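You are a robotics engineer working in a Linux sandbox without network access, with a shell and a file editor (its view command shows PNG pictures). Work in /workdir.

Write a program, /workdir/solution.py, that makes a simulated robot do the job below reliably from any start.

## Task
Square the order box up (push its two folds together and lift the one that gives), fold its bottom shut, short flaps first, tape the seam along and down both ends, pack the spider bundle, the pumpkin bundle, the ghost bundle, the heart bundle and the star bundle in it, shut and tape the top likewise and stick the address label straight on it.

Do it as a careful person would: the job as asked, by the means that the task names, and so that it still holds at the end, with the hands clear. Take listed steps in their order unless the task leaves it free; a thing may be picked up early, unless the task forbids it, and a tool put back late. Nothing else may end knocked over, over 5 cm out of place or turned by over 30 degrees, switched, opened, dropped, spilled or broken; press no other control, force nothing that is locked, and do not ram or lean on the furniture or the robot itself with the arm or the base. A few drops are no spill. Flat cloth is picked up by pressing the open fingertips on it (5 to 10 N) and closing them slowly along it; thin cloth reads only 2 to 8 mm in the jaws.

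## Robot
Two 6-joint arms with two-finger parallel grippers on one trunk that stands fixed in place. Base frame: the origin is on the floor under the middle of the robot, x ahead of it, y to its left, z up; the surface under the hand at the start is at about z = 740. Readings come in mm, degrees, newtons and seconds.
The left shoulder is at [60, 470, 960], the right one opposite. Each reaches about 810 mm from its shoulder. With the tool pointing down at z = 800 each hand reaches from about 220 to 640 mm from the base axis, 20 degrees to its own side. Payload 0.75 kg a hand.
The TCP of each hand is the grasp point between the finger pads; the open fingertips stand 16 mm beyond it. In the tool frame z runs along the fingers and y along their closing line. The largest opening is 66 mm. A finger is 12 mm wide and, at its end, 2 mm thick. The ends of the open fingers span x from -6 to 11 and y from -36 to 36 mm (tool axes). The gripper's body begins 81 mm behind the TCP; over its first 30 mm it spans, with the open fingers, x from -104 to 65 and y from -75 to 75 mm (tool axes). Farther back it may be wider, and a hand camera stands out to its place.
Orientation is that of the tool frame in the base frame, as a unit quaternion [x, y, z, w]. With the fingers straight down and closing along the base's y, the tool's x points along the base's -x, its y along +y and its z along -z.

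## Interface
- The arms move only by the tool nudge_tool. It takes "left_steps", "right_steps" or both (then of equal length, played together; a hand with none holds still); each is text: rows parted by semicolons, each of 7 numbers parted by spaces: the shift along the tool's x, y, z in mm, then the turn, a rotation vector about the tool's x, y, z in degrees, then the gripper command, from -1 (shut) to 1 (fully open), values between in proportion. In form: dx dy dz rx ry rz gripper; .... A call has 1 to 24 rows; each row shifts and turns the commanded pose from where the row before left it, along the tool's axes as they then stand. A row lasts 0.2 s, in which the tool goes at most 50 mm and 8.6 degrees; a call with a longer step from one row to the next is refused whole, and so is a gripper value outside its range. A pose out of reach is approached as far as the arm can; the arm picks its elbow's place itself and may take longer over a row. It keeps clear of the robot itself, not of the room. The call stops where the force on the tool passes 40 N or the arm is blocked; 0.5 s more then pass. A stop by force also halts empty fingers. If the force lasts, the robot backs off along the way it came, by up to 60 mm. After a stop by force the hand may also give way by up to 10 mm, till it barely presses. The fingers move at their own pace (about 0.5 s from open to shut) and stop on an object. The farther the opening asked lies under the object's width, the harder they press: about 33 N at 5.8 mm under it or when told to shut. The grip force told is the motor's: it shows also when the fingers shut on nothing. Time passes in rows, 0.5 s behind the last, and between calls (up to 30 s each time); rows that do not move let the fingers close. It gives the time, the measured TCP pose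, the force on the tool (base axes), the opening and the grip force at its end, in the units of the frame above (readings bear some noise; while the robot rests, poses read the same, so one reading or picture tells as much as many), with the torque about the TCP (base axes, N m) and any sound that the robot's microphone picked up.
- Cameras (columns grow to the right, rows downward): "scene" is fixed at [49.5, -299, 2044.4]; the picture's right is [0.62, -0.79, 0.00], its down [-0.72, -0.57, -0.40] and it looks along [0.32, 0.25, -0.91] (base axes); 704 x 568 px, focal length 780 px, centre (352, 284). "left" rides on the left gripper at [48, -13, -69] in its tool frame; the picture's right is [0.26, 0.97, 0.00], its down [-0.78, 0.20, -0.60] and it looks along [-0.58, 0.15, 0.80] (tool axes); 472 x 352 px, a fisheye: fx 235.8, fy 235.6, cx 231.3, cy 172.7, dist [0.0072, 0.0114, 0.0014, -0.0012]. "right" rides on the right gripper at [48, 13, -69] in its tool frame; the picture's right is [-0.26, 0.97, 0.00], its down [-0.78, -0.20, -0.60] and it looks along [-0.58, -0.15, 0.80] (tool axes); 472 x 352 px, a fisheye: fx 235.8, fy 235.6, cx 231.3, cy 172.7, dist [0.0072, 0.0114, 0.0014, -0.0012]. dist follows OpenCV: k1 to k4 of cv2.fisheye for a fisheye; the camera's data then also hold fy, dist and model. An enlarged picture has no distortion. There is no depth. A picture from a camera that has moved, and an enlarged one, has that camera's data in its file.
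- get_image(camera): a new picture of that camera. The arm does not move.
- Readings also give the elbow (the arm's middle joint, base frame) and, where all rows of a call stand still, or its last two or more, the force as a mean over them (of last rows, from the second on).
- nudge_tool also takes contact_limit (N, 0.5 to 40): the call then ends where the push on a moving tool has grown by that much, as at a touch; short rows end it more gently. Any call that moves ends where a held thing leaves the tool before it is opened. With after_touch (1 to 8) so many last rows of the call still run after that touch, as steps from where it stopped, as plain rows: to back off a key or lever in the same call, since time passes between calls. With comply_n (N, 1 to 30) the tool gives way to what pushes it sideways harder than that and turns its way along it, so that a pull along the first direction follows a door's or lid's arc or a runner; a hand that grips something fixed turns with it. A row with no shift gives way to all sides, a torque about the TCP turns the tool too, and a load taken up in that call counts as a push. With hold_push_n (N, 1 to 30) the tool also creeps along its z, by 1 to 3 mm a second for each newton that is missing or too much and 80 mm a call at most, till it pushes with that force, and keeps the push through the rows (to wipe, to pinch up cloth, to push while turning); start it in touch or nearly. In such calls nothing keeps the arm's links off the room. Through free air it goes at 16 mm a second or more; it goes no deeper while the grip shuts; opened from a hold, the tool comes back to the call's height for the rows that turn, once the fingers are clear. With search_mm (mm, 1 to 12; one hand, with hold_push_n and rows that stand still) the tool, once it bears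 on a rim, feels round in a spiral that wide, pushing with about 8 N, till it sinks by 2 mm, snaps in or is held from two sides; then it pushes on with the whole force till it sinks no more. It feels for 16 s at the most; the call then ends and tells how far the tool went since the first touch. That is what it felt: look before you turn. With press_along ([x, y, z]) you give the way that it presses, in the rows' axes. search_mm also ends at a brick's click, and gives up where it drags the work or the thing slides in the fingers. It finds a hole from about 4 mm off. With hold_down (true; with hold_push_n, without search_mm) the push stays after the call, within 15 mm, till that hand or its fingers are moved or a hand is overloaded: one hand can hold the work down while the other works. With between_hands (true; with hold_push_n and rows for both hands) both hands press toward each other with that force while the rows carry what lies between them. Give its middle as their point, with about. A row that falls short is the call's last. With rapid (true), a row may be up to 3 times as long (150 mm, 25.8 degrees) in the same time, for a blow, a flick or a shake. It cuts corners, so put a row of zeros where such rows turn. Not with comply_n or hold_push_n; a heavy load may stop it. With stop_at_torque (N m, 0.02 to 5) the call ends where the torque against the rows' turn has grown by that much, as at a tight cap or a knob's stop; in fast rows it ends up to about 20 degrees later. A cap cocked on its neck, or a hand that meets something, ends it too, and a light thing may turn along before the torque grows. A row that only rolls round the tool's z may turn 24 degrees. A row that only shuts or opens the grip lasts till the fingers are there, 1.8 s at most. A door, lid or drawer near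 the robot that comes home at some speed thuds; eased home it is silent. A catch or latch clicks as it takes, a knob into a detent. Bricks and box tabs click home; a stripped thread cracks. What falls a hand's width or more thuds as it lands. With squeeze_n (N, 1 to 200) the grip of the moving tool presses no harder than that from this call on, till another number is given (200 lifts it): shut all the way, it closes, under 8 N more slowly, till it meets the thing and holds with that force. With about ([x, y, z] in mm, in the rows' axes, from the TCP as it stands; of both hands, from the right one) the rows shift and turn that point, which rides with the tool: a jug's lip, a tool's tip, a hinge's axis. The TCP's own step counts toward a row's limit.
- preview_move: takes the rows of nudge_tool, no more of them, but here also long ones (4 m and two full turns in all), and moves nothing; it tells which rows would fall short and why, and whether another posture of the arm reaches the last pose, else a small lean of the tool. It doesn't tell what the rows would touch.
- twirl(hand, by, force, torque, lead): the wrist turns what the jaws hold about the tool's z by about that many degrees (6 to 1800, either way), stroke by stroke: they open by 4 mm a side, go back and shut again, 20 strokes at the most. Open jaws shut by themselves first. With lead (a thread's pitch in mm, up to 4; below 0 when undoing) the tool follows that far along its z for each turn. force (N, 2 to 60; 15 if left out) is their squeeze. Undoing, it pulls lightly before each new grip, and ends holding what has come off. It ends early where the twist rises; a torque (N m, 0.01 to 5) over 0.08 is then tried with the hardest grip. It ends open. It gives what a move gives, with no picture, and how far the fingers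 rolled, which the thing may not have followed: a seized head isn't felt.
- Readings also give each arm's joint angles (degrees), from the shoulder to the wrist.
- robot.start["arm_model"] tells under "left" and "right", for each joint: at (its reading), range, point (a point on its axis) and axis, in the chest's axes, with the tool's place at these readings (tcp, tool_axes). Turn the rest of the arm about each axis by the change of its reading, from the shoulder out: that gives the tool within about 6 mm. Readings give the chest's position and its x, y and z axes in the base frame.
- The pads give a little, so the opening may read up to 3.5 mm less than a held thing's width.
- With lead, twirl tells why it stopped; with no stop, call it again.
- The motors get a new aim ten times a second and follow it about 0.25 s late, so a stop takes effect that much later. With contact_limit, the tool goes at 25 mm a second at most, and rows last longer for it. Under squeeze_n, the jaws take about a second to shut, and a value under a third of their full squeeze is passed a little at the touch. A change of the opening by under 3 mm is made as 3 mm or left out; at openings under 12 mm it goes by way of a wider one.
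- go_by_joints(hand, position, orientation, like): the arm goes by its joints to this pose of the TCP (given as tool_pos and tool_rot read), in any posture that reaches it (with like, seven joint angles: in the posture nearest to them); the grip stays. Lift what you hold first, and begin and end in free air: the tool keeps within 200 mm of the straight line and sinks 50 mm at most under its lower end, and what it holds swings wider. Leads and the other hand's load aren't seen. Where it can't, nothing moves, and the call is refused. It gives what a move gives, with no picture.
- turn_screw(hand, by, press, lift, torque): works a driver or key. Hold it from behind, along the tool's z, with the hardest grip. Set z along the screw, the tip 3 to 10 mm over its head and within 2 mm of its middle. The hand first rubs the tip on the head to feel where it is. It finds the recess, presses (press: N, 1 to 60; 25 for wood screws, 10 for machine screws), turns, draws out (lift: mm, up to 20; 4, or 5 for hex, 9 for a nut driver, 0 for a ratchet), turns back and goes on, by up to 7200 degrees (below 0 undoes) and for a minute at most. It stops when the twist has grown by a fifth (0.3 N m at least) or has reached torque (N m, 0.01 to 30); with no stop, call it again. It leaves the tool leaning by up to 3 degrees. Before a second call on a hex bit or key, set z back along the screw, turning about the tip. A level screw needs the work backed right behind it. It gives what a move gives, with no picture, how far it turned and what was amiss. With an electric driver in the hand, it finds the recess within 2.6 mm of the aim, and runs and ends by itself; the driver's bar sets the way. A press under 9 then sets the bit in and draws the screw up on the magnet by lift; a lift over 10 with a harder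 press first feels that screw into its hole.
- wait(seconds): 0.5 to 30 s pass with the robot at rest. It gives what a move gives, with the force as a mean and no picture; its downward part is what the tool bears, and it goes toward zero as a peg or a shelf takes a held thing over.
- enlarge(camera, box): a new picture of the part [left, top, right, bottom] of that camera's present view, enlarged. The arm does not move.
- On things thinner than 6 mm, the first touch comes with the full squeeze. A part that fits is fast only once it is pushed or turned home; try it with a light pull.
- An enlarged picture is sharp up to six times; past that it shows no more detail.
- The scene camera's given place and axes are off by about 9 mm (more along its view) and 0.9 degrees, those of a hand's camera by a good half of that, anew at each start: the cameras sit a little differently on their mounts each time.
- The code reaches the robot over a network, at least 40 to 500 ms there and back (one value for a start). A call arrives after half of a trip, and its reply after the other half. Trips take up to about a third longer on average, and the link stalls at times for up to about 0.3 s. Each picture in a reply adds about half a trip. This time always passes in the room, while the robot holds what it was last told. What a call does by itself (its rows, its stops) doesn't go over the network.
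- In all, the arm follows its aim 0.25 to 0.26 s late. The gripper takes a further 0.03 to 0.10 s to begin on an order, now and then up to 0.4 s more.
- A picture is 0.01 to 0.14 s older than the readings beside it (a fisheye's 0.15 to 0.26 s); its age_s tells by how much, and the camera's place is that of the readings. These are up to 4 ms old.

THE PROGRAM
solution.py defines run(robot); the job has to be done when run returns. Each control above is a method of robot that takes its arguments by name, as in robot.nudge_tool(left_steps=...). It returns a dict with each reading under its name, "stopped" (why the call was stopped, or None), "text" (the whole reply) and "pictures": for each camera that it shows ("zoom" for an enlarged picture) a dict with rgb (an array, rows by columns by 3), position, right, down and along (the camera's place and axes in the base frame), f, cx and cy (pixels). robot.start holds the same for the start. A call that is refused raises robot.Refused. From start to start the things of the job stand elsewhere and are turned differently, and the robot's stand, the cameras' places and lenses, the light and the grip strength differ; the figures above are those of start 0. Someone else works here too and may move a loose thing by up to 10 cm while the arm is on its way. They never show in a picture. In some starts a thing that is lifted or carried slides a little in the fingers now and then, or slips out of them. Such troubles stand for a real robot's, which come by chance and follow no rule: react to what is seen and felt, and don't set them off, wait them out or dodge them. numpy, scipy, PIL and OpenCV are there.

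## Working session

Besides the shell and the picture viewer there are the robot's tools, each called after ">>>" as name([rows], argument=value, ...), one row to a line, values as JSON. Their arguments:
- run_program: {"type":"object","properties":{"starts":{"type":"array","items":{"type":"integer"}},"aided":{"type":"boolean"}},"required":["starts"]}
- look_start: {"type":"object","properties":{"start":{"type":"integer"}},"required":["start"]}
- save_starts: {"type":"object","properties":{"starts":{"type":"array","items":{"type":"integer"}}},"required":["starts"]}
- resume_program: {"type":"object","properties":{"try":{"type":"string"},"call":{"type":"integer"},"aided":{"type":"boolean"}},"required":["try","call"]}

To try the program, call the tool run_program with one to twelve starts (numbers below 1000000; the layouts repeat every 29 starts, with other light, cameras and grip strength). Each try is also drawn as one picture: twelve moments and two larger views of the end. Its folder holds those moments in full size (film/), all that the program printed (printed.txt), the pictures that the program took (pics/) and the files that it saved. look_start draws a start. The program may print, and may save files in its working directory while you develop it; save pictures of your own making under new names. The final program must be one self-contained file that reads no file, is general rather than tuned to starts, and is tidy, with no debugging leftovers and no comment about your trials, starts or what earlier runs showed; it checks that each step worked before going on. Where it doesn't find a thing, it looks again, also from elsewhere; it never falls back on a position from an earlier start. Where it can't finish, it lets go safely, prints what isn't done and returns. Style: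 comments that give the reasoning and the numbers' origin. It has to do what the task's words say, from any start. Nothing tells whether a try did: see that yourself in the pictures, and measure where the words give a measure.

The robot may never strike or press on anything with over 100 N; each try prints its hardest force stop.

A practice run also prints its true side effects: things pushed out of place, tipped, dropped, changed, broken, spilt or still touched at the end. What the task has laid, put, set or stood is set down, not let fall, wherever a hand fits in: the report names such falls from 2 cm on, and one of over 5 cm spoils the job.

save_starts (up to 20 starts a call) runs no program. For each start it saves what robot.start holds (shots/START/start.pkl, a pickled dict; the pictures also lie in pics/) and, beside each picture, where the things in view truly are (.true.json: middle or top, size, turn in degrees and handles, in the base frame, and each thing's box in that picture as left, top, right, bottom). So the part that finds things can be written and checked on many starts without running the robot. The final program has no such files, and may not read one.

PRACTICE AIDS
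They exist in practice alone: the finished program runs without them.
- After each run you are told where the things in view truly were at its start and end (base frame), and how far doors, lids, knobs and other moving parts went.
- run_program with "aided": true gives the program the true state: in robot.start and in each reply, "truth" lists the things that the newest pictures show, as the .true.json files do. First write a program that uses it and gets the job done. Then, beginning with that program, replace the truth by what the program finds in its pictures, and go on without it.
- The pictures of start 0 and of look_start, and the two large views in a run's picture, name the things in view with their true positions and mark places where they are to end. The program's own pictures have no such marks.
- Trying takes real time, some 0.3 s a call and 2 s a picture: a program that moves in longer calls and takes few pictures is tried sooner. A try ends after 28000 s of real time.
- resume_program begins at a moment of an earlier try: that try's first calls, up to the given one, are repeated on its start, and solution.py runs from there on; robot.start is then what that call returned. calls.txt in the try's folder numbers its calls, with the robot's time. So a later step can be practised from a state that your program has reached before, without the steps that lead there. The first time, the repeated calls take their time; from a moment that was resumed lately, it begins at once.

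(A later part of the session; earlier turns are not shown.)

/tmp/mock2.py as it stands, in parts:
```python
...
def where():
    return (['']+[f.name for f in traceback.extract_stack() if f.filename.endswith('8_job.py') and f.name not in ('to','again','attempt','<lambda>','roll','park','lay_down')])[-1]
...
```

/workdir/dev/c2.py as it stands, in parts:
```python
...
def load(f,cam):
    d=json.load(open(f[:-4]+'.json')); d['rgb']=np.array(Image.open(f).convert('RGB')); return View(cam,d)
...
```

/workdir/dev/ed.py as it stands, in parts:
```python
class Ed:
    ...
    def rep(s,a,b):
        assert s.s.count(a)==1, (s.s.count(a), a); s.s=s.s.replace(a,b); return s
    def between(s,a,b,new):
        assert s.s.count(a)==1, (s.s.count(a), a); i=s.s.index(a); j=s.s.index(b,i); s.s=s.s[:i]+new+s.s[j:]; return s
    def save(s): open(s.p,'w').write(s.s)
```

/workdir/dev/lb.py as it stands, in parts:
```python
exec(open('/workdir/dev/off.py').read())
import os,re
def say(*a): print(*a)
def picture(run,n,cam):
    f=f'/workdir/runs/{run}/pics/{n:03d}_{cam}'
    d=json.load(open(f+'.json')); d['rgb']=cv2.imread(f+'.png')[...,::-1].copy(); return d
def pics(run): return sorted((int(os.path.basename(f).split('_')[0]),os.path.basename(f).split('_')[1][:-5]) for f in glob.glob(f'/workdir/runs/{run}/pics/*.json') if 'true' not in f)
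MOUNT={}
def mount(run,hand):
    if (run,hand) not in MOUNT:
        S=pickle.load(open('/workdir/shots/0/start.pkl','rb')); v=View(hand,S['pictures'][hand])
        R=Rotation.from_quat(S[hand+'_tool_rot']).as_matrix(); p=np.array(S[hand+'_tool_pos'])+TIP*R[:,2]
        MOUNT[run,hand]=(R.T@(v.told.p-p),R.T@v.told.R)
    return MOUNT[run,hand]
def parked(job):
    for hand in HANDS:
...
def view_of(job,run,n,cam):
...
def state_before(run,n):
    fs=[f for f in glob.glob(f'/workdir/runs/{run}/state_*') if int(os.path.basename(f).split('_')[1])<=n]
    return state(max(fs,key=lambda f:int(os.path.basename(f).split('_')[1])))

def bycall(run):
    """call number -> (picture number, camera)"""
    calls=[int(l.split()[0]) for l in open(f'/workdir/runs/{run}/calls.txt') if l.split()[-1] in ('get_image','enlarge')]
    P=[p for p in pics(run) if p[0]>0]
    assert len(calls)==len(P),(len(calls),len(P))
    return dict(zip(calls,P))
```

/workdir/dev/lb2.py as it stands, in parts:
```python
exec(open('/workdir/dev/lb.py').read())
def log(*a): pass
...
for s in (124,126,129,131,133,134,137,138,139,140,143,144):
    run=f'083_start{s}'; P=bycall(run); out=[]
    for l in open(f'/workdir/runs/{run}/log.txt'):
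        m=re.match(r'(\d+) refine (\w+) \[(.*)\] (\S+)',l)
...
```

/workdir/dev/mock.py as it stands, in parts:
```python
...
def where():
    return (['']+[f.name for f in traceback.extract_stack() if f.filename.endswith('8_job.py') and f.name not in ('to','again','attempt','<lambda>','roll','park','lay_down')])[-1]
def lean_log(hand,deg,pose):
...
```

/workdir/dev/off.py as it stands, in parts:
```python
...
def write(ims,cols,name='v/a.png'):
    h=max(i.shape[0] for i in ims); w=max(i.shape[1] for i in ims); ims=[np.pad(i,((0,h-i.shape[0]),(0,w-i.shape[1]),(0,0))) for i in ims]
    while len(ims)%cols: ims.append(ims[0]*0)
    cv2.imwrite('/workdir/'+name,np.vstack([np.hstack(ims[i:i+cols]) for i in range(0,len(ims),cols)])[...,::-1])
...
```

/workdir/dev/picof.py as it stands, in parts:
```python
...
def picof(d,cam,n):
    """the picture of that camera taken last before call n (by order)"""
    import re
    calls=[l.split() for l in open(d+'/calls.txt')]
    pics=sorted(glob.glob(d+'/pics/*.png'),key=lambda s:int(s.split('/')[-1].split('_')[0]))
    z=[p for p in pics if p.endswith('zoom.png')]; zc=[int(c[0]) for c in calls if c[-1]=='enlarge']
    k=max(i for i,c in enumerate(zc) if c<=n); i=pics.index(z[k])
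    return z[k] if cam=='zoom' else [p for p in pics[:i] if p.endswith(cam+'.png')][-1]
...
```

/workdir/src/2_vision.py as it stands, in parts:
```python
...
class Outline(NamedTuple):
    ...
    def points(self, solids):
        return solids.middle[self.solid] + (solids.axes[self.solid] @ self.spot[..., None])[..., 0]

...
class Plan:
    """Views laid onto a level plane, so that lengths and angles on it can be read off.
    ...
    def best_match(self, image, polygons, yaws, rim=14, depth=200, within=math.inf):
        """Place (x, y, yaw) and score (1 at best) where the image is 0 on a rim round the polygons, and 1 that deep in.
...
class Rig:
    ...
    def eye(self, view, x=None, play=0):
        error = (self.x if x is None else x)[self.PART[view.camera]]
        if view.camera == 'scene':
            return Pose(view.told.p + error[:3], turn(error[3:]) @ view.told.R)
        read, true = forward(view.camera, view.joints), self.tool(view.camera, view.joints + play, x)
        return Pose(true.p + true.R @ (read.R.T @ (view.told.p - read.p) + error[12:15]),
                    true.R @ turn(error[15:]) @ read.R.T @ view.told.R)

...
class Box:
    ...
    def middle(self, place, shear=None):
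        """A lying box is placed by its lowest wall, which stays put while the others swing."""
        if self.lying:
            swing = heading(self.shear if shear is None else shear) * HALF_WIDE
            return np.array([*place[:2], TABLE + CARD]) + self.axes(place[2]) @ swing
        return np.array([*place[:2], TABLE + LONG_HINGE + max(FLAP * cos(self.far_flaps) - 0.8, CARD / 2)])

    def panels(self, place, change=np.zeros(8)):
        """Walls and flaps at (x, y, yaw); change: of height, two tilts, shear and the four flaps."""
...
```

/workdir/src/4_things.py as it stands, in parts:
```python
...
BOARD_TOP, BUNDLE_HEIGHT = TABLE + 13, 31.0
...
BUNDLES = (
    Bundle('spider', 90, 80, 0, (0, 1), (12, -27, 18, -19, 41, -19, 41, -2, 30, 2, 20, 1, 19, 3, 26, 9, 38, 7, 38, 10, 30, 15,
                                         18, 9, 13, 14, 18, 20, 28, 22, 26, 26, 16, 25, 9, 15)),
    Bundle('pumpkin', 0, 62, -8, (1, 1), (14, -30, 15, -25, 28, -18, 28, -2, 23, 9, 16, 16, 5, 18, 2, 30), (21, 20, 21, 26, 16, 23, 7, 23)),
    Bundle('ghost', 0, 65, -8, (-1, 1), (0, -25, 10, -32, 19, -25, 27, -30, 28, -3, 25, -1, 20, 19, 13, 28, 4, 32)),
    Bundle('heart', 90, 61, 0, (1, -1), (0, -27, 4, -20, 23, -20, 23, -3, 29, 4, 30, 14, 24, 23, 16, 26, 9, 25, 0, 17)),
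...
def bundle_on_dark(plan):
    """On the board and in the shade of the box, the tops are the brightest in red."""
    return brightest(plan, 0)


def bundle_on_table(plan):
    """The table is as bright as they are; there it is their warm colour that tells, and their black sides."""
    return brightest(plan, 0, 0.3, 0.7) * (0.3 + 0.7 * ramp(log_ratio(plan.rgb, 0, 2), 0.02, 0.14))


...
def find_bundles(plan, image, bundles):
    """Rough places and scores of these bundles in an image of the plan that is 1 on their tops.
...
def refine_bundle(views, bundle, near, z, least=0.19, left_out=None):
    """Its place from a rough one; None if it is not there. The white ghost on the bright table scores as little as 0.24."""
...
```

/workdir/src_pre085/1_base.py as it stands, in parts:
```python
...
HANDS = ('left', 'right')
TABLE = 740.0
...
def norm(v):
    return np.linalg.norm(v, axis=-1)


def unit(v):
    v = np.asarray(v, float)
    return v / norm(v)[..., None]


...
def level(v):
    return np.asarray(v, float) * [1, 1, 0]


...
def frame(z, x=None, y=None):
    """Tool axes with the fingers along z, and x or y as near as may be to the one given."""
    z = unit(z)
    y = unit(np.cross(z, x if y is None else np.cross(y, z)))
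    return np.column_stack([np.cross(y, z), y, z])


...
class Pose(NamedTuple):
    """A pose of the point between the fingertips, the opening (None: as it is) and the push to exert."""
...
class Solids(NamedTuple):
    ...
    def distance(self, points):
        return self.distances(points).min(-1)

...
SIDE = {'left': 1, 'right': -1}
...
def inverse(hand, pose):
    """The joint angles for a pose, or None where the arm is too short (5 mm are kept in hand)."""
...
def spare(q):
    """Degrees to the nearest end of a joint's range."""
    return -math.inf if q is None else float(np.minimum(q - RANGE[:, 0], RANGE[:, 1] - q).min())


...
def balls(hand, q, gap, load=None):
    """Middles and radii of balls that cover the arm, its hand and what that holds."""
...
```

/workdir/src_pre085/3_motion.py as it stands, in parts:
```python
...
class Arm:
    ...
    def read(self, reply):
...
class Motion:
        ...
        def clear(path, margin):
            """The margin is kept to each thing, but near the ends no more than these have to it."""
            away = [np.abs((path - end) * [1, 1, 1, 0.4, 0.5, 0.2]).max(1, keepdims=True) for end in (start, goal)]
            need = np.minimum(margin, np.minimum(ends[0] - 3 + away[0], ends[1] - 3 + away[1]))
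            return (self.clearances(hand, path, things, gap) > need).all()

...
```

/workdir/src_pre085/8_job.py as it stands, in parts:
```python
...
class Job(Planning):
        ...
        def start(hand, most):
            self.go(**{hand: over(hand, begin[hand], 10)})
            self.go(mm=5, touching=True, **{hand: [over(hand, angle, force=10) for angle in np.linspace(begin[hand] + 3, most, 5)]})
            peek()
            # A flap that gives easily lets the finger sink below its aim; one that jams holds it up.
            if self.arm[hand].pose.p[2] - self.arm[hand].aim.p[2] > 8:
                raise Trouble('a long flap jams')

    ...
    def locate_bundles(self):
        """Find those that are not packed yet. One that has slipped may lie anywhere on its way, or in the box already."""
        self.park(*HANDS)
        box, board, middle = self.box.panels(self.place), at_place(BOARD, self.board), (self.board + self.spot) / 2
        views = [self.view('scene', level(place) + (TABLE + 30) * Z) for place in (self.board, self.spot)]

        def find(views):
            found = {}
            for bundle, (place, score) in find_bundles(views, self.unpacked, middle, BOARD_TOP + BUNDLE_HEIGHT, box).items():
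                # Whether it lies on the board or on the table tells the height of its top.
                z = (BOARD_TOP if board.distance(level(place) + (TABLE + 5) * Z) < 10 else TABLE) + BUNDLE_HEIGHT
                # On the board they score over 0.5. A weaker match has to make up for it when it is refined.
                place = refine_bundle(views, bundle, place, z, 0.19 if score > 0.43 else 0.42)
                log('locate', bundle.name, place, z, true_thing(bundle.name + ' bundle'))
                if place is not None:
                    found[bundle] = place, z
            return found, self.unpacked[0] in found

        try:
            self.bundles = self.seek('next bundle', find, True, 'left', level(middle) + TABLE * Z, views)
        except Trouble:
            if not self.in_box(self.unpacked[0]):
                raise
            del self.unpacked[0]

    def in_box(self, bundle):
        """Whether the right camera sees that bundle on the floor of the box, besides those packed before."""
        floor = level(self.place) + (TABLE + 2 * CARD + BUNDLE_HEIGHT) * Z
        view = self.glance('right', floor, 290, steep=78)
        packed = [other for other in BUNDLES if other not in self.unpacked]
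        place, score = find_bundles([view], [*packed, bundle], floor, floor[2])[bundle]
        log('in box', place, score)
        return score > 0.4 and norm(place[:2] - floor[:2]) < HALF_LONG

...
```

```bash
cd /workdir; python3 - <<'E'
exec(open('/workdir/dev/ed.py').read())
Ed('8_job.py').between('''        def find(views):
            found = {}
''','''        try:
            self.bundles = self.seek''','''        def on_board(points):
            return board.distance(level(points) + (TABLE + 5) * Z) < 10

        def find(views):
            plan, found = Plan(views, [*middle[:2], BOARD_TOP + BUNDLE_HEIGHT], (520, 680), 1.3, box), {}
            image = np.where(on_board(plan.points), bundle_on_dark(plan), bundle_on_table(plan))
            image[plan.points[..., 0] < self.table_edge] = np.nan
            for bundle, (place, score) in find_bundles(plan, image, self.unpacked).items():
                z = (BOARD_TOP if on_board(place) else TABLE) + BUNDLE_HEIGHT
                # Seen whole, they score over 0.5. A weaker match has to make up for it when it is refined.
                place = refine_bundle(views, bundle, place, z, 0.19 if score > 0.43 else 0.42 if on_board(place) else 0.35, box)
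                log('locate', bundle.name, place, z, true_thing(bundle.name + ' bundle'))
                if place is not None:
                    found[bundle] = place, z
            return found, self.unpacked[0] in found

''').rep('''        place, score = find_bundles([view], [*packed, bundle], floor, floor[2])[bundle]
''','''        plan = Plan([view], floor, (520, 680), 1.3)
        place, score = find_bundles(plan, bundle_on_dark(plan), [*packed, bundle])[bundle]
''').save()
E
cat > dev/lb3.py <<'E'
exec(open('/workdir/dev/lb.py').read())
L=[]
def log(*a): L.append(a)
def true_thing(n): return None
CASES={124:[(301,0),(483,0)],126:[(462,0),(610,0),(613,1)],129:[(278,0)],131:[(265,0)],133:[(284,0),(287,1),(293,3),(383,0),(386,1)],134:[(282,0)],137:[(515,0)],138:[(266,0),(449,0)],139:[(388,0),(569,0)],140:[(328,0)],143:[(397,0)],144:[(278,0)]}
ims=[]
for s in map(int,sys.argv[1:]):
    run=f'083_start{s}'; P=bycall(run); text=open(f'/workdir/runs/{run}/log.txt').read()
    for n,k in CASES[s]:
        job=state_before(run,n); calls=[c for c in P if c<=n][-2-k:]
        # the box as last fitted
        m=[x for x in re.finditer(r'^(\d+) +fit \S+ ok +\d+ \S+ s\d+ \[(.*?)\]',text,re.M) if int(x[1])<=n][-1]; job.place=np.array(m[2].split(),float)
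        old={x[1]:x[2] for x in re.finditer(r'^%d locate (\w+) (\[.*?\]|None)'%n,text,re.M)}
        olds={x[1]:x[2] for x in re.finditer(r'^%d find (\w+) .*\), (\S\S\S\S)'%n,text,re.M)}
        job.unpacked=[b for b in BUNDLES if b.name in old]
        m=[x for x in re.finditer(r'^(\d+) packing \(\S+, array\(\[(.*?)\]\), array\(\[(.*?)\]\)',text,re.M) if int(x[1])<=n][-1]; job.spot=np.array(m[3].replace(',',' ').split(),float)
        views=[view_of(job,run,*P[c]) for c in calls]
        job.park=lambda *a:None; job.view=lambda *a,**k:None
        def seek(name,find,*a): return find(views)[0]
        job.seek=seek; L.clear(); job.locate_bundles()
        f={a[1]:a[2][1] for a in L if a[0]=='find'}; r={a[1]:a[3] for a in L if a[0]=='refine'}
        print(s,n,[P[c][1] for c in calls])
        for b in job.unpacked: print('    ',b.name,'%.2f'%f[b.name],r[b.name],job.bundles.get(b),'| was',olds[b.name],old[b.name])
        if k==0 and len(old)==5 or s==126 and k:   # false matches off the board
            box=job.box.panels(job.place); plan=Plan(views,[*((job.board+job.spot)/2)[:2],BOARD_TOP+BUNDLE_HEIGHT],(520,680),1.3,box); im=bundle_on_table(plan)
            im[plan.points[...,0]<job.table_edge]=np.nan
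            for pl,z in job.bundles.values(): im[norm(plan.points[...,:2]-pl[:2])<50]=np.nan
            out=[]
            for b in BUNDLES:
                pl,sc=plan.best_match(im,[b.outline],range(0,360,10),rim=4,depth=4); L.clear(); refine_bundle(views,b,pl,TABLE+BUNDLE_HEIGHT,0,box); out.append('%.2f/%s'%(sc,L[0][3]))
            print('     false',out)
E
python3 dev/lb3.py 124 126 129 131 134 137 > /tmp/a.txt 2>&1 & python3 dev/lb3.py 133 138 139 140 143 144 > /tmp/b.txt 2>&1; wait; cat /tmp/a.txt /tmp/b.txt | sed 's/array//g'
```

```text
124 301 ['zoom', 'zoom']
     spider 0.61 0.64 (([526.6,  89.9, 270. ]), 784.0) | was 0.60 [526.6  89.9 270. ]
     pumpkin 0.73 0.75 (([434.2, 138. , 268. ]), 784.0) | was 0.72 [434.2 138.  268. ]
     ghost 0.69 0.75 (([434.2,  44.4, 270. ]), 784.0) | was 0.69 [434.2  44.4 270. ]
     heart 0.78 0.79 (([341.3, 139.3, 270. ]), 784.0) | was 0.78 [341.3 139.3 270. ]
     star 0.78 0.79 (([338.7,  45.7, 270. ]), 784.0) | was 0.78 [338.7  45.7 270. ]
     false ['0.12/0.13', '0.13/0.14', '0.12/0.13', '0.13/0.14', '0.15/0.16']
124 483 ['zoom', 'zoom']
     star 0.74 0.79 (([430.3,  47. , 255. ]), 784.0) | was 0.74 [430.3  47.  255. ]
126 462 ['zoom', 'zoom']
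     spider 0.70 0.74 (([315.8, 162.4,  90. ]), 784.0) | was 0.70 [315.8 162.4  90. ]
     pumpkin 0.75 0.77 (([407.5, 116.9,  90. ]), 784.0) | was 0.75 [407.5 116.9  90. ]
     ghost 0.76 0.79 (([408.1, 208.5,  90. ]), 784.0) | was 0.76 [408.1 208.5  90. ]
     heart 0.82 0.82 (([501.7, 114.3,  90. ]), 784.0) | was 0.81 [501.7 114.3  90. ]
     star 0.80 0.82 (([503.7, 208.5,  90. ]), 784.0) | was 0.79 [503.7 208.5  90. ]
     false ['0.09/0.20', '0.11/0.23', '0.12/0.09', '0.14/0.09', '0.10/0.09']
126 610 ['zoom', 'zoom']
     heart 0.24 0.29 None | was 0.31 None
     star 0.82 0.82 (([503.7, 209.2,  90. ]), 784.0) | was 0.81 [503.7 209.2  90. ]
126 613 ['zoom', 'zoom', 'left']
     heart 0.23 0.27 None | was 0.26 None
     star 0.69 0.71 (([501.7, 209.2,  90. ]), 784.0) | was 0.68 [501.8 209.2  90. ]
     false ['0.16/0.20', '0.20/0.25', '0.17/0.23', '0.23/0.23', '0.22/0.22']
129 278 ['zoom', 'zoom']
     spider 0.69 0.72 (([605.3, 236.6, 270. ]), 784.0) | was 0.69 [605.3 236.6 270. ]
     pumpkin 0.71 0.76 (([513.6, 285.3, 268. ]), 784.0) | was 0.71 [513.6 285.3 268. ]
     ghost 0.80 0.83 (([513. , 191.7, 270. ]), 784.0) | was 0.80 [513.  191.7 270. ]
     heart 0.79 0.80 (([420. , 287.3, 270. ]), 784.0) | was 0.79 [420.  287.3 270. ]
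     star 0.80 0.82 (([417.4, 193. , 270. ]), 784.0) | was 0.79 [417.4 193.  270. ]
     false ['0.10/0.06', '0.13/0.14', '0.13/0.08', '0.16/0.07', '0.13/0.13']
131 265 ['zoom', 'zoom']
     spider 0.63 0.66 (([546.8, 249.8, 265. ]), 784.0) | was 0.63 [546.8 249.8 265. ]
     pumpkin 0.73 0.76 (([457.1, 303.1, 265. ]), 784.0) | was 0.72 [457.1 303.1 265. ]
     ghost 0.74 0.80 (([451.2, 208.8, 265. ]), 784.0) | was 0.73 [451.2 208.8 265. ]
     heart 0.75 0.80 (([363.5, 309.6, 267. ]), 784.0) | was 0.75 [363.5 309.6 267. ]
     star 0.77 0.80 (([355.7, 215.3, 265. ]), 784.0) | was 0.77 [355.7 215.3 265. ]
     false ['0.10/0.12', '0.14/0.16', '0.12/0.14', '0.15/0.15', '0.14/0.15']
134 282 ['zoom', 'zoom']
     spider 0.62 0.65 (([504.1, 209. , 270. ]), 784.0) | was 0.62 [504.1 209.  270. ]
     pumpkin 0.71 0.74 (([412.4, 257.1, 268. ]), 784.0) | was 0.71 [412.4 257.1 268. ]
     ghost 0.71 0.74 (([411.8, 163.5, 270. ]), 784.0) | was 0.71 [411.8 163.5 270. ]
     heart 0.78 0.80 (([319.5, 259.1, 270. ]), 784.0) | was 0.77 [319.5 259.1 270. ]
     star 0.74 0.76 (([316.9, 164.8, 270. ]), 784.0) | was 0.73 [316.9 164.8 270. ]
     false ['0.13/0.14', '0.15/0.16', '0.13/0.13', '0.15/0.15', '0.12/0.31']
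137 515 ['zoom', 'zoom']
     spider 0.57 0.63 (([522.9, 207.5, 272. ]), 784.0) | was 0.57 [522.9 207.5 272. ]
     pumpkin 0.73 0.75 (([428.6, 251. , 270. ]), 784.0) | was 0.72 [428.6 251.  270. ]
     ghost 0.72 0.74 (([432.5, 158.1, 272. ]), 784.0) | was 0.71 [432.5 158.1 272. ]
     heart 0.75 0.79 (([335.7, 248.4, 272. ]), 784.0) | was 0.74 [335.7 248.4 272. ]
     star 0.71 0.77 (([337.7, 154.9, 272. ]), 784.0) | was 0.71 [337.7 154.9 272. ]
     false ['0.11/0.12', '0.14/0.15', '0.13/0.09', '0.15/0.15', '0.14/0.14']
133 284 ['zoom', 'zoom']
     spider 0.24 0.25 None | was 0.24 None
     pumpkin 0.21 0.20 None | was 0.27 None
     ghost 0.25 0.20 None | was 0.38 None
     heart 0.31 0.25 None | was 0.31 None
     star 0.34 0.36 (([346. , 302.6, 172. ]), 771.0) | was 0.39 None
     false ['0.14/0.16', '0.16/0.17', '0.18/0.18', '0.17/0.17', '0.20/0.21']
133 287 ['zoom', 'zoom', 'left']
     spider 0.35 0.27 None | was 0.42 None
     pumpkin 0.47 0.35 (([417.1, 201. , 176. ]), 771.0) | was 0.64 [417.1 201.  176. ]
     ghost 0.27 0.43 (([433.5, 289.5, 100. ]), 771.0) | was 0.63 None
     heart 0.53 0.41 (([434.8, 294.8, 172. ]), 771.0) | was 0.66 [434.9 294.8 172. ]
     star 0.55 0.39 (([344.6, 306.8, 186. ]), 771.0) | was 0.48 [343.9 306.8 184. ]
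133 293 ['zoom', 'zoom', 'left', 'left', 'left']
     spider 0.38 0.31 None | was 0.50 [358. 113. 172.]
     pumpkin 0.33 0.34 None | was 0.62 [418.5 194.8 164. ]
     ghost 0.27 0.39 (([434.1, 290.9, 246. ]), 771.0) | was 0.62 None
     heart 0.43 0.41 (([432., 292., 176.]), 771.0) | was 0.68 [431.3 292.  176. ]
     star 0.47 0.35 (([341.1, 308.3, 176. ]), 771.0) | was 0.61 [341.2 308.2 176. ]
133 383 ['zoom', 'zoom']
     ghost 0.25 0.20 None | was 0.38 None
     heart 0.31 0.31 None | was 0.31 None
     star 0.35 0.36 (([346. , 302.6, 172. ]), 771.0) | was 0.47 None
133 386 ['zoom', 'zoom', 'left']
     ghost 0.28 0.20 None | was 0.62 [323.4 209.8 164. ]
     heart 0.60 0.48 (([434.8, 293.4, 172. ]), 771.0) | was 0.65 [434.8 293.4 172. ]
     star 0.54 0.39 (([346., 302., 172.]), 771.0) | was 0.45 [346.  302.6 172. ]
138 266 ['zoom', 'zoom']
     spider 0.63 0.68 (([315.8, 255.1,  95. ]), 784.0) | was 0.62 [315.8 255.1  95. ]
     pumpkin 0.71 0.74 (([412.7, 216.7,  95. ]), 784.0) | was 0.71 [412.7 216.7  95. ]
     ghost 0.74 0.78 (([402.9, 310.3,  95. ]), 784.0) | was 0.74 [402.9 310.3  95. ]
     heart 0.74 0.78 (([505.6, 225.2,  95. ]), 784.0) | was 0.74 [505.6 225.2  95. ]
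     star 0.75 0.80 (([498.5, 319.5,  95. ]), 784.0) | was 0.74 [498.5 319.5  95. ]
     false ['0.10/0.20', '0.12/0.29', '0.11/0.26', '0.13/0.12', '0.12/0.38']
138 449 ['zoom', 'zoom']
     star 0.63 0.71 (([323. ,  -0.5, 147. ]), 771.0) | was 0.60 [323.   -0.5 147. ]
139 388 ['zoom', 'zoom']
     spider 0.64 0.70 (([347.3, 353.9,   5. ]), 784.0) | was 0.64 [347.3 353.9   5. ]
     pumpkin 0.73 0.77 (([309.6, 257. ,   5. ]), 784.0) | was 0.72 [309.6 257.    5. ]
     ghost 0.75 0.80 (([402.6, 267.5,   7. ]), 784.0) | was 0.74 [402.6 267.5   7. ]
     heart 0.77 0.83 (([318.7, 164.1,   7. ]), 784.0) | was 0.77 [318.7 164.1   7. ]
     star 0.76 0.81 (([412.3, 171.9,   5. ]), 784.0) | was 0.75 [412.3 171.9   5. ]
     false ['0.08/0.27', '0.10/0.12', '0.10/0.25', '0.11/0.08', '0.11/0.16']
139 569 ['zoom', 'zoom']
     star 0.75 0.80 (([411.7, 181.6,   3. ]), 784.0) | was 0.75 [411.7 181.6   3. ]
140 328 ['zoom', 'zoom']
     spider 0.61 0.68 (([513.4, 160.5, 273. ]), 784.0) | was 0.61 [513.4 160.5 273. ]
     pumpkin 0.73 0.76 (([417.8, 201.4, 272. ]), 784.0) | was 0.72 [417.8 201.4 272. ]
     ghost 0.75 0.81 (([424.3, 107.8, 273. ]), 784.0) | was 0.75 [424.3 107.8 273. ]
     heart 0.76 0.80 (([324.9, 196.2, 273. ]), 784.0) | was 0.75 [324.9 196.2 273. ]
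     star 0.73 0.81 (([328.8, 102.6, 273. ]), 784.0) | was 0.72 [328.8 102.6 273. ]
     false ['0.11/0.13', '0.14/0.15', '0.13/0.17', '0.15/0.15', '0.15/0.20']
143 397 ['zoom', 'zoom']
     spider 0.65 0.72 (([554. , 239.4, 272. ]), 784.0) | was 0.65 [554.  239.4 272. ]
     pumpkin 0.73 0.76 (([460.4, 283.7, 270. ]), 784.0) | was 0.73 [460.4 283.7 270. ]
     ghost 0.76 0.82 (([464.3, 190.1, 272. ]), 784.0) | was 0.76 [464.3 190.1 272. ]
     heart 0.78 0.82 (([368.1, 280.4, 272. ]), 784.0) | was 0.78 [368.1 280.4 272. ]
     star 0.77 0.81 (([369.4, 186.8, 272. ]), 784.0) | was 0.76 [369.4 186.8 272. ]
     false ['0.10/0.11', '0.13/0.15', '0.13/0.13', '0.13/0.14', '0.17/0.18']
144 278 ['zoom', 'zoom']
     spider 0.58 0.61 (([540.8, 262.5, 270. ]), 784.0) | was 0.58 [540.8 262.5 270. ]
     pumpkin 0.72 0.73 (([447.8, 310. , 270. ]), 784.0) | was 0.71 [447.8 310.  270. ]
     ghost 0.76 0.80 (([448.5, 215.7, 270. ]), 784.0) | was 0.76 [448.5 215.7 270. ]
     heart 0.74 0.76 (([354.2, 310.7, 270. ]), 784.0) | was 0.74 [354.2 310.7 270. ]
     star 0.78 0.81 (([352.9, 215.7, 270. ]), 784.0) | was 0.77 [352.9 215.7 270. ]
     false ['0.13/0.13', '0.17/0.19', '0.14/0.14', '0.15/0.16', '0.14/0.14']
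```

```bash
cd /workdir; grep -n "seek" runs/083_start133/log.txt | head; cat > dev/lb4.py <<'E'
exec(open('/workdir/dev/lb.py').read())
run='083_start133'; P=bycall(run); job=state_before(run,284); print(job.board,job.spot,job.place)
calls=[c for c in P if c<=287][-3:]; views=[view_of(job,run,*P[c]) for c in calls]
ims=[np.clip(v.rgb,0,255).astype(np.uint8) for v in views]
for v,i in zip(views,ims): i[v.free<1,2]//=2
ims=[cv2.resize(i,(600,450)) for i in ims]
S=cv2.imread(f'/workdir/runs/{run}/pics/'+sorted(f for f in os.listdir(f'/workdir/runs/{run}/pics') if f.endswith('scene.png'))[1])[...,::-1]
ims.append(cv2.resize(S,(600,450)))
write(ims,2)
E
python3 dev/lb4.py; ls runs/083_start133/pics | head -30 | tr '\n' ' '
```

```text
3:1 seek/park l [ 271  660 1001] err [ 1.  -0.3  1.1] F [3 2 2] w 66 q [-42 -14 113   0  80 -42]
4:3 seek/park r [ 270 -660 1001] err [0.1 0.1 1.2] F [ 3 -3  2] w 66 q [-42 -14 113   0  81 -43]
5:4 seek flat box [ 478. -168.  -90.] 0.55
26:30 seek picking board [ 609.  456. -180.] 0.34
27:30 seek tape gun [ 363. -479.    0.] 0.81
28:30 seek label [ 634. -268.   -3.] 0.84
290:284 seek next bundle 0 0.00
308:287 seek next bundle 3 0.00
326:290 seek next bundle 3 0.00
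344:293 seek next bundle 4 1.00
[ 609.  456. -180.] [320.  40.  90.] [ 399.4 -168.3 -100.1]
000_left.json 000_left.png 000_right.json 000_right.png 000_scene.json 000_scene.png 006_scene.json 006_scene.png 007_scene.json 007_scene.png 008_zoom.json 008_zoom.png 011_left.json 011_left.png 015_left.json 015_left.png 018_left.json 018_left.png 020_left.json 020_left.png 023_left.json 023_left.png 029_right.json 029_right.png 033_right.json 033_right.png 036_right.json 036_right.png 038_right.json 038_right.png 
```

View /workdir/v/a.png

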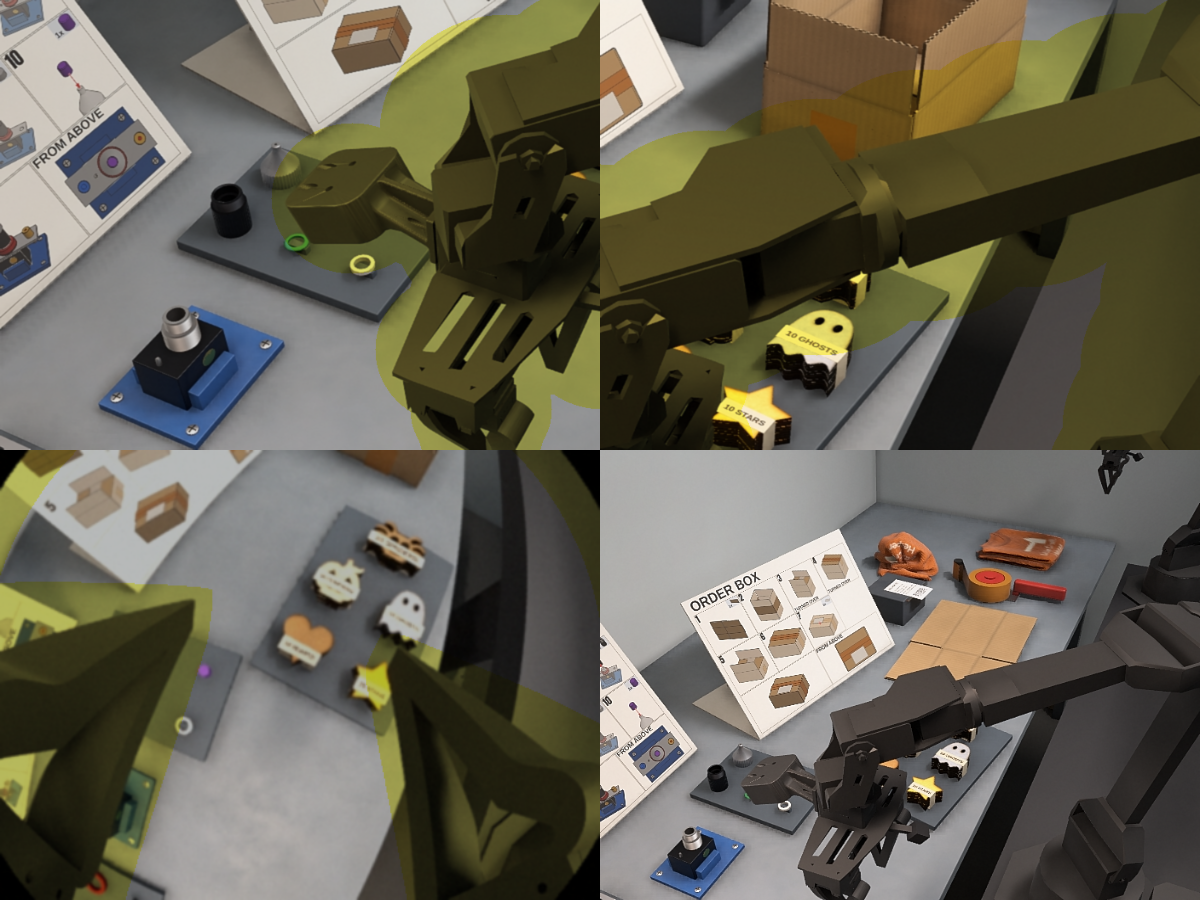

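```bash
cd /workdir; ls shots | sort -n | tr '\n' ' '; cat > dev/pk.py <<'E'
exec(open('/workdir/dev/off.py').read())
pts=np.array([[x,y,790.] for x in range(280,621,20) for y in range(-560,381,20)])
def hidden(hand,pose,eye):
    q=inverse(hand,pose)
    if spare(q)<8: return None
    m,r=balls(hand,q,66); d=unit(pts-eye); off=m-eye
    return (norm(np.cross(d[:,None],off))<r+14).any(1).mean()
C=[(270,660,1000),(200,740,1000),(100,780,1000),(0,780,1000),(-100,740,1000),(200,860,950),(60,900,950),(-100,880,950)]
print(C)
for st in range(29):
    S=pickle.load(open(f'/workdir/shots/{st}/start.pkl','rb')); eye=np.array(S['pictures']['scene']['position'])
    out=[]
    for hand in HANDS:
        h=[hidden(hand,Pose(np.array([x,y*SIDE[hand],z],float),frame(-Z,y=Y)),eye) for x,y,z in C]
        out.append(' '.join(' --' if v is None else '%3.0f'%(100*v) for v in h))
    print('%2d'%st,eye.round(),' | '.join(out))
E
python3 dev/pk.py
```

```text
0 1 2 3 4 5 6 7 8 9 10 11 12 13 14 15 16 17 18 19 20 21 22 23 24 25 26 27 28 [(270, 660, 1000), (200, 740, 1000), (100, 780, 1000), (0, 780, 1000), (-100, 740, 1000), (200, 860, 950), (60, 900, 950), (-100, 880, 950)]
 0 [  50. -299. 2044.]   0   0   0   0   0   0   0   0 |   0   0   0   0   0   0   0   0
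 1 [ 215.  -93. 1707.]   0   0   0   0   0   0   0   0 |   0   0   0   0   0   0   0   0
 2 [ 127.   52. 1748.]   0   0   0   0   0   0   0   0 |   0   0   0   0   0   0   0   0
 3 [ 348.  267. 1741.]   0   0   0   0   0   0   0   0 |   0   0   0   0   0   0   0   0
 4 [ 185.  324. 2070.]   0   0   0   0   0   0   0   0 |   0   0   0   0   0   0   0   0
 5 [  46.  -30. 1735.]   0   0   0   0   0   0   0   0 |   0   0   0   0   0   0   0   0
 6 [ 281.   76. 1760.]   0   0   0   0   0   0   0   0 |   0   0   0   0   0   0   0   0
 7 [ 421. -383. 1680.]   0   0   0   0   0   0   0   0 |   0   0   0   0   0   0   0   0
 8 [ 381. -386. 1729.]   0   0   0   0   0   0   0   0 |   0   0   0   0   0   0   0   0
 9 [ 237.  262. 1752.]   0   0   0   0   0   0   0   0 |   0   0   0   0   0   0   0   0
10 [ 160. -119. 1745.]   0   0   0   0   0   0   0   0 |   0   0   0   0   0   0   0   0
11 [ 170.  338. 1724.]   0   0   0   0   0   0   0   0 |   0   0   0   0   0   0   0   0
12 [ 341. -663. 1479.]   0   0   0   0   0   0   0   0 |   0   0   0   0   0   0   0   0
13 [ 265. -106. 1740.]   0   0   0   0   0   0   0   0 |   0   0   0   0   0   0   0   0
14 [ 356.   -1. 1757.]   0   0   0   0   0   0   0   0 |   0   0   0   0   0   0   0   0
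15 [ 106.  111. 1747.]   0   0   0   0   0   0   0   0 |   0   0   0   0   0   0   0   0
16 [ 229.  309. 1900.]   0   0   0   0   0   0   0   0 |   0   0   0   0   0   0   0   0
17 [ 315.  684. 1515.]   0   0   0   0   0   0   0   0 |   0   0   0   0   0   0   0   0
18 [ 255.  212. 1765.]   0   0   0   0   0   0   0   0 |   0   0   0   0   0   0   0   0
19 [ 378.  343. 1739.]   0   0   0   0   0   0   0   0 |   0   0   0   0   0   0   0   0
20 [  34.  -31. 2076.]   0   0   0   0   0   0   0   0 |   0   0   0   0   0   0   0   0
21 [ 309.  -19. 1794.]   0   0   0   0   0   0   0   0 |   0   0   0   0   0   0   0   0
22 [ 202.  195. 1721.]   0   0   0   0   0   0   0   0 |   0   0   0   0   0   0   0   0
23 [ 239.  120. 1743.]   0   0   0   0   0   0   0   0 |   0   0   0   0   0   0   0   0
24 [ 155.  -90. 1752.]   0   0   0   0   0   0   0   0 |   0   0   0   0   0   0   0   0
25 [ 111.  148. 1768.]   0   0   0   0   0   0   0   0 |   0   0   0   0   0   0   0   0
26 [ 398.  256. 1695.]   0   0   0   0   0   0   0   0 |   0   0   0   0   0   0   0   0
27 [ 362. -197. 1759.]   0   0   0   0   0   0   0   0 |   0   0   0   0   0   0   0   0
28 [ 144.  168. 1724.]   0   0   0   0   0   0   0   0 |   0   0   0   0   0   0   0   0
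```

```bash
cd /workdir; python3 - <<'E'
import re
s=open('dev/pk.py').read()
s=s[:s.index('for st in range(29)')]+'''
import os
seen={}
for f in glob.glob('/workdir/runs/*/pics/000_scene.json'):
    st=int(re.search(r'start(\\d+)',f)[1]) if re.search(r'start(\\d+)',f) else None
    if st is not None and 'resume' not in f: seen.setdefault(st,np.array(json.load(open(f))['position']))
for st,eye in sorted(seen.items()):
    if st<29: continue
    out=[]
    for hand in HANDS:
        h=[hidden(hand,Pose(np.array([x,y*SIDE[hand],z],float),frame(-Z,y=Y)),eye) for x,y,z in C]
        out.append(' '.join(' --' if v is None else '%3.0f'%(100*v) for v in h))
    print('%3d'%st,eye.round(),' | '.join(out))
'''
open('dev/pk.py','w').write('import re\n'+s)
E
python3 dev/pk.py
```

```text
[(270, 660, 1000), (200, 740, 1000), (100, 780, 1000), (0, 780, 1000), (-100, 740, 1000), (200, 860, 950), (60, 900, 950), (-100, 880, 950)]
 29 [ 188.  -80. 1757.]   0   0   0   0   0   0   0   0 |   0   0   0   0   0   0   0   0
 30 [ 160.  312. 1860.]   0   0   0   0   0   0   0   0 |   0   0   0   0   0   0   0   0
 31 [ 208.  145. 1762.]   0   0   0   0   0   0   0   0 |   0   0   0   0   0   0   0   0
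 32 [  70.  249. 2058.]   0   0   0   0   0   0   0   0 |   0   0   0   0   0   0   0   0
 33 [ -42.   76. 2058.]   0   0   0   0   0   0   0   0 |   0   0   0   0   0   0   0   0
 34 [ 220.  908. 1689.]   3   0   0   0   0   0   0   0 |   0   0   0   0   0   0   0   0
 35 [ 336.  138. 1759.]   0   0   0   0   0   0   0   0 |   0   0   0   0   0   0   0   0
 36 [ 411. -239. 1708.]   0   0   0   0   0   0   0   0 |   0   0   0   0   0   0   0   0
 37 [ 337. -268. 1749.]   0   0   0   0   0   0   0   0 |   0   0   0   0   0   0   0   0
 38 [ 222. -396. 1755.]   0   0   0   0   0   0   0   0 |   0   0   0   0   0   0   0   0
 40 [ 180.  184. 1764.]   0   0   0   0   0   0   0   0 |   0   0   0   0   0   0   0   0
 41 [ 204. -437. 2009.]   0   0   0   0   0   0   0   0 |   0   0   0   0   0   0   0   0
 42 [ 274. -197. 1723.]   0   0   0   0   0   0   0   0 |   0   0   0   0   0   0   0   0
 43 [ 323. -108. 1749.]   0   0   0   0   0   0   0   0 |   0   0   0   0   0   0   0   0
 45 [ 250.   26. 1719.]   0   0   0   0   0   0   0   0 |   0   0   0   0   0   0   0   0
 48 [ 239.   94. 1776.]   0   0   0   0   0   0   0   0 |   0   0   0   0   0   0   0   0
 49 [ 266.   -1. 1768.]   0   0   0   0   0   0   0   0 |   0   0   0   0   0   0   0   0
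 51 [ 159.  106. 1728.]   0   0   0   0   0   0   0   0 |   0   0   0   0   0   0   0   0
 53 [  73.    6. 1722.]   0   0   0   0   0   0   0   0 |   0   0   0   0   0   0   0   0
 54 [ 185.  388. 1714.]   0   0   0   0   0   0   0   0 |   0   0   0   0   0   0   0   0
 55 [ 350.  143. 1730.]   0   0   0   0   0   0   0   0 |   0   0   0   0   0   0   0   0
124 [ 336. -284. 1747.]   0   0   0   0   0   0   0   0 |   0   0   0   0   0   0   0   0
126 [ 173. -310. 1717.]   0   0   0   0   0   0   0   0 |   0   0   0   0   0   0   0   0
129 [ 285.  236. 1724.]   0   0   0   0   0   0   0   0 |   0   0   0   0   0   0   0   0
131 [  71.   20. 2108.]   0   0   0   0   0   0   0   0 |   0   0   0   0   0   0   0   0
133 [  70. 1012. 1602.]  44  15   0   0   0   3   0   0 |   0   0   0   0   0   0   0   0
134 [ 353.  661. 1472.]   0   0   0   0   0   0   0   0 |   0   0   0   0   0   0   0   0
137 [ 296.   80. 1785.]   0   0   0   0   0   0   0   0 |   0   0   0   0   0   0   0   0
138 [ 320.  636. 1522.]   0   0   0   0   0   0   0   0 |   0   0   0   0   0   0   0   0
139 [ 302.  191. 1744.]   0   0   0   0   0   0   0   0 |   0   0   0   0   0   0   0   0
140 [ 201.  -38. 1761.]   0   0   0   0   0   0   0   0 |   0   0   0   0   0   0   0   0
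143 [ 358.  348. 1727.]   0   0   0   0   0   0   0   0 |   0   0   0   0   0   0   0   0
144 [-237. -332. 1864.]   0   0   0   0   0   0   0   0 |   3   3   2   2   2   0   0   0
```

>>> save_starts(starts=[1000,1001,1002,1003,1004,1005,1006,1007,1008,1009,1010,1011,1012,1013,1014,1015,1016,1017,1018,1019])

```text
shots/1000: start.pkl, pics/000_scene.true.json, pics/000_right.true.json, pics/000_left.true.json
shots/1001: start.pkl, pics/000_scene.true.json, pics/000_right.true.json, pics/000_left.true.json
shots/1002: start.pkl, pics/000_scene.true.json, pics/000_right.true.json, pics/000_left.true.json
shots/1003: start.pkl, pics/000_scene.true.json, pics/000_right.true.json, pics/000_left.true.json
shots/1004: start.pkl, pics/000_scene.true.json, pics/000_right.true.json, pics/000_left.true.json
shots/1005: start.pkl, pics/000_scene.true.json, pics/000_right.true.json, pics/000_left.true.json
shots/1006: start.pkl, pics/000_scene.true.json, pics/000_right.true.json, pics/000_left.true.json
shots/1007: start.pkl, pics/000_scene.true.json, pics/000_right.true.json, pics/000_left.true.json
shots/1008: start.pkl, pics/000_scene.true.json, pics/000_right.true.json, pics/000_left.true.json
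shots/1009: start.pkl, pics/000_scene.true.json, pics/000_right.true.json, pics/000_left.true.json
shots/1010: start.pkl, pics/000_scene.true.json, pics/000_right.true.json, pics/000_left.true.json
shots/1011: start.pkl, pics/000_scene.true.json, pics/000_right.true.json, pics/000_left.true.json
shots/1012: start.pkl, pics/000_scene.true.json, pics/000_right.true.json, pics/000_left.true.json
shots/1013: start.pkl, pics/000_scene.true.json, pics/000_right.true.json, pics/000_left.true.json
shots/1014: start.pkl, pics/000_scene.true.json, pics/000_right.true.json, pics/000_left.true.json
shots/1015: start.pkl, pics/000_scene.true.json, pics/000_right.true.json, pics/000_left.true.json
shots/1016: start.pkl, pics/000_scene.true.json, pics/000_right.true.json, pics/000_left.true.json
shots/1017: start.pkl, pics/000_scene.true.json, pics/000_right.true.json, pics/000_left.true.json
shots/1018: start.pkl, pics/000_scene.true.json, pics/000_right.true.json, pics/000_left.true.json
shots/1019: start.pkl, pics/000_scene.true.json, pics/000_right.true.json, pics/000_left.true.json
```

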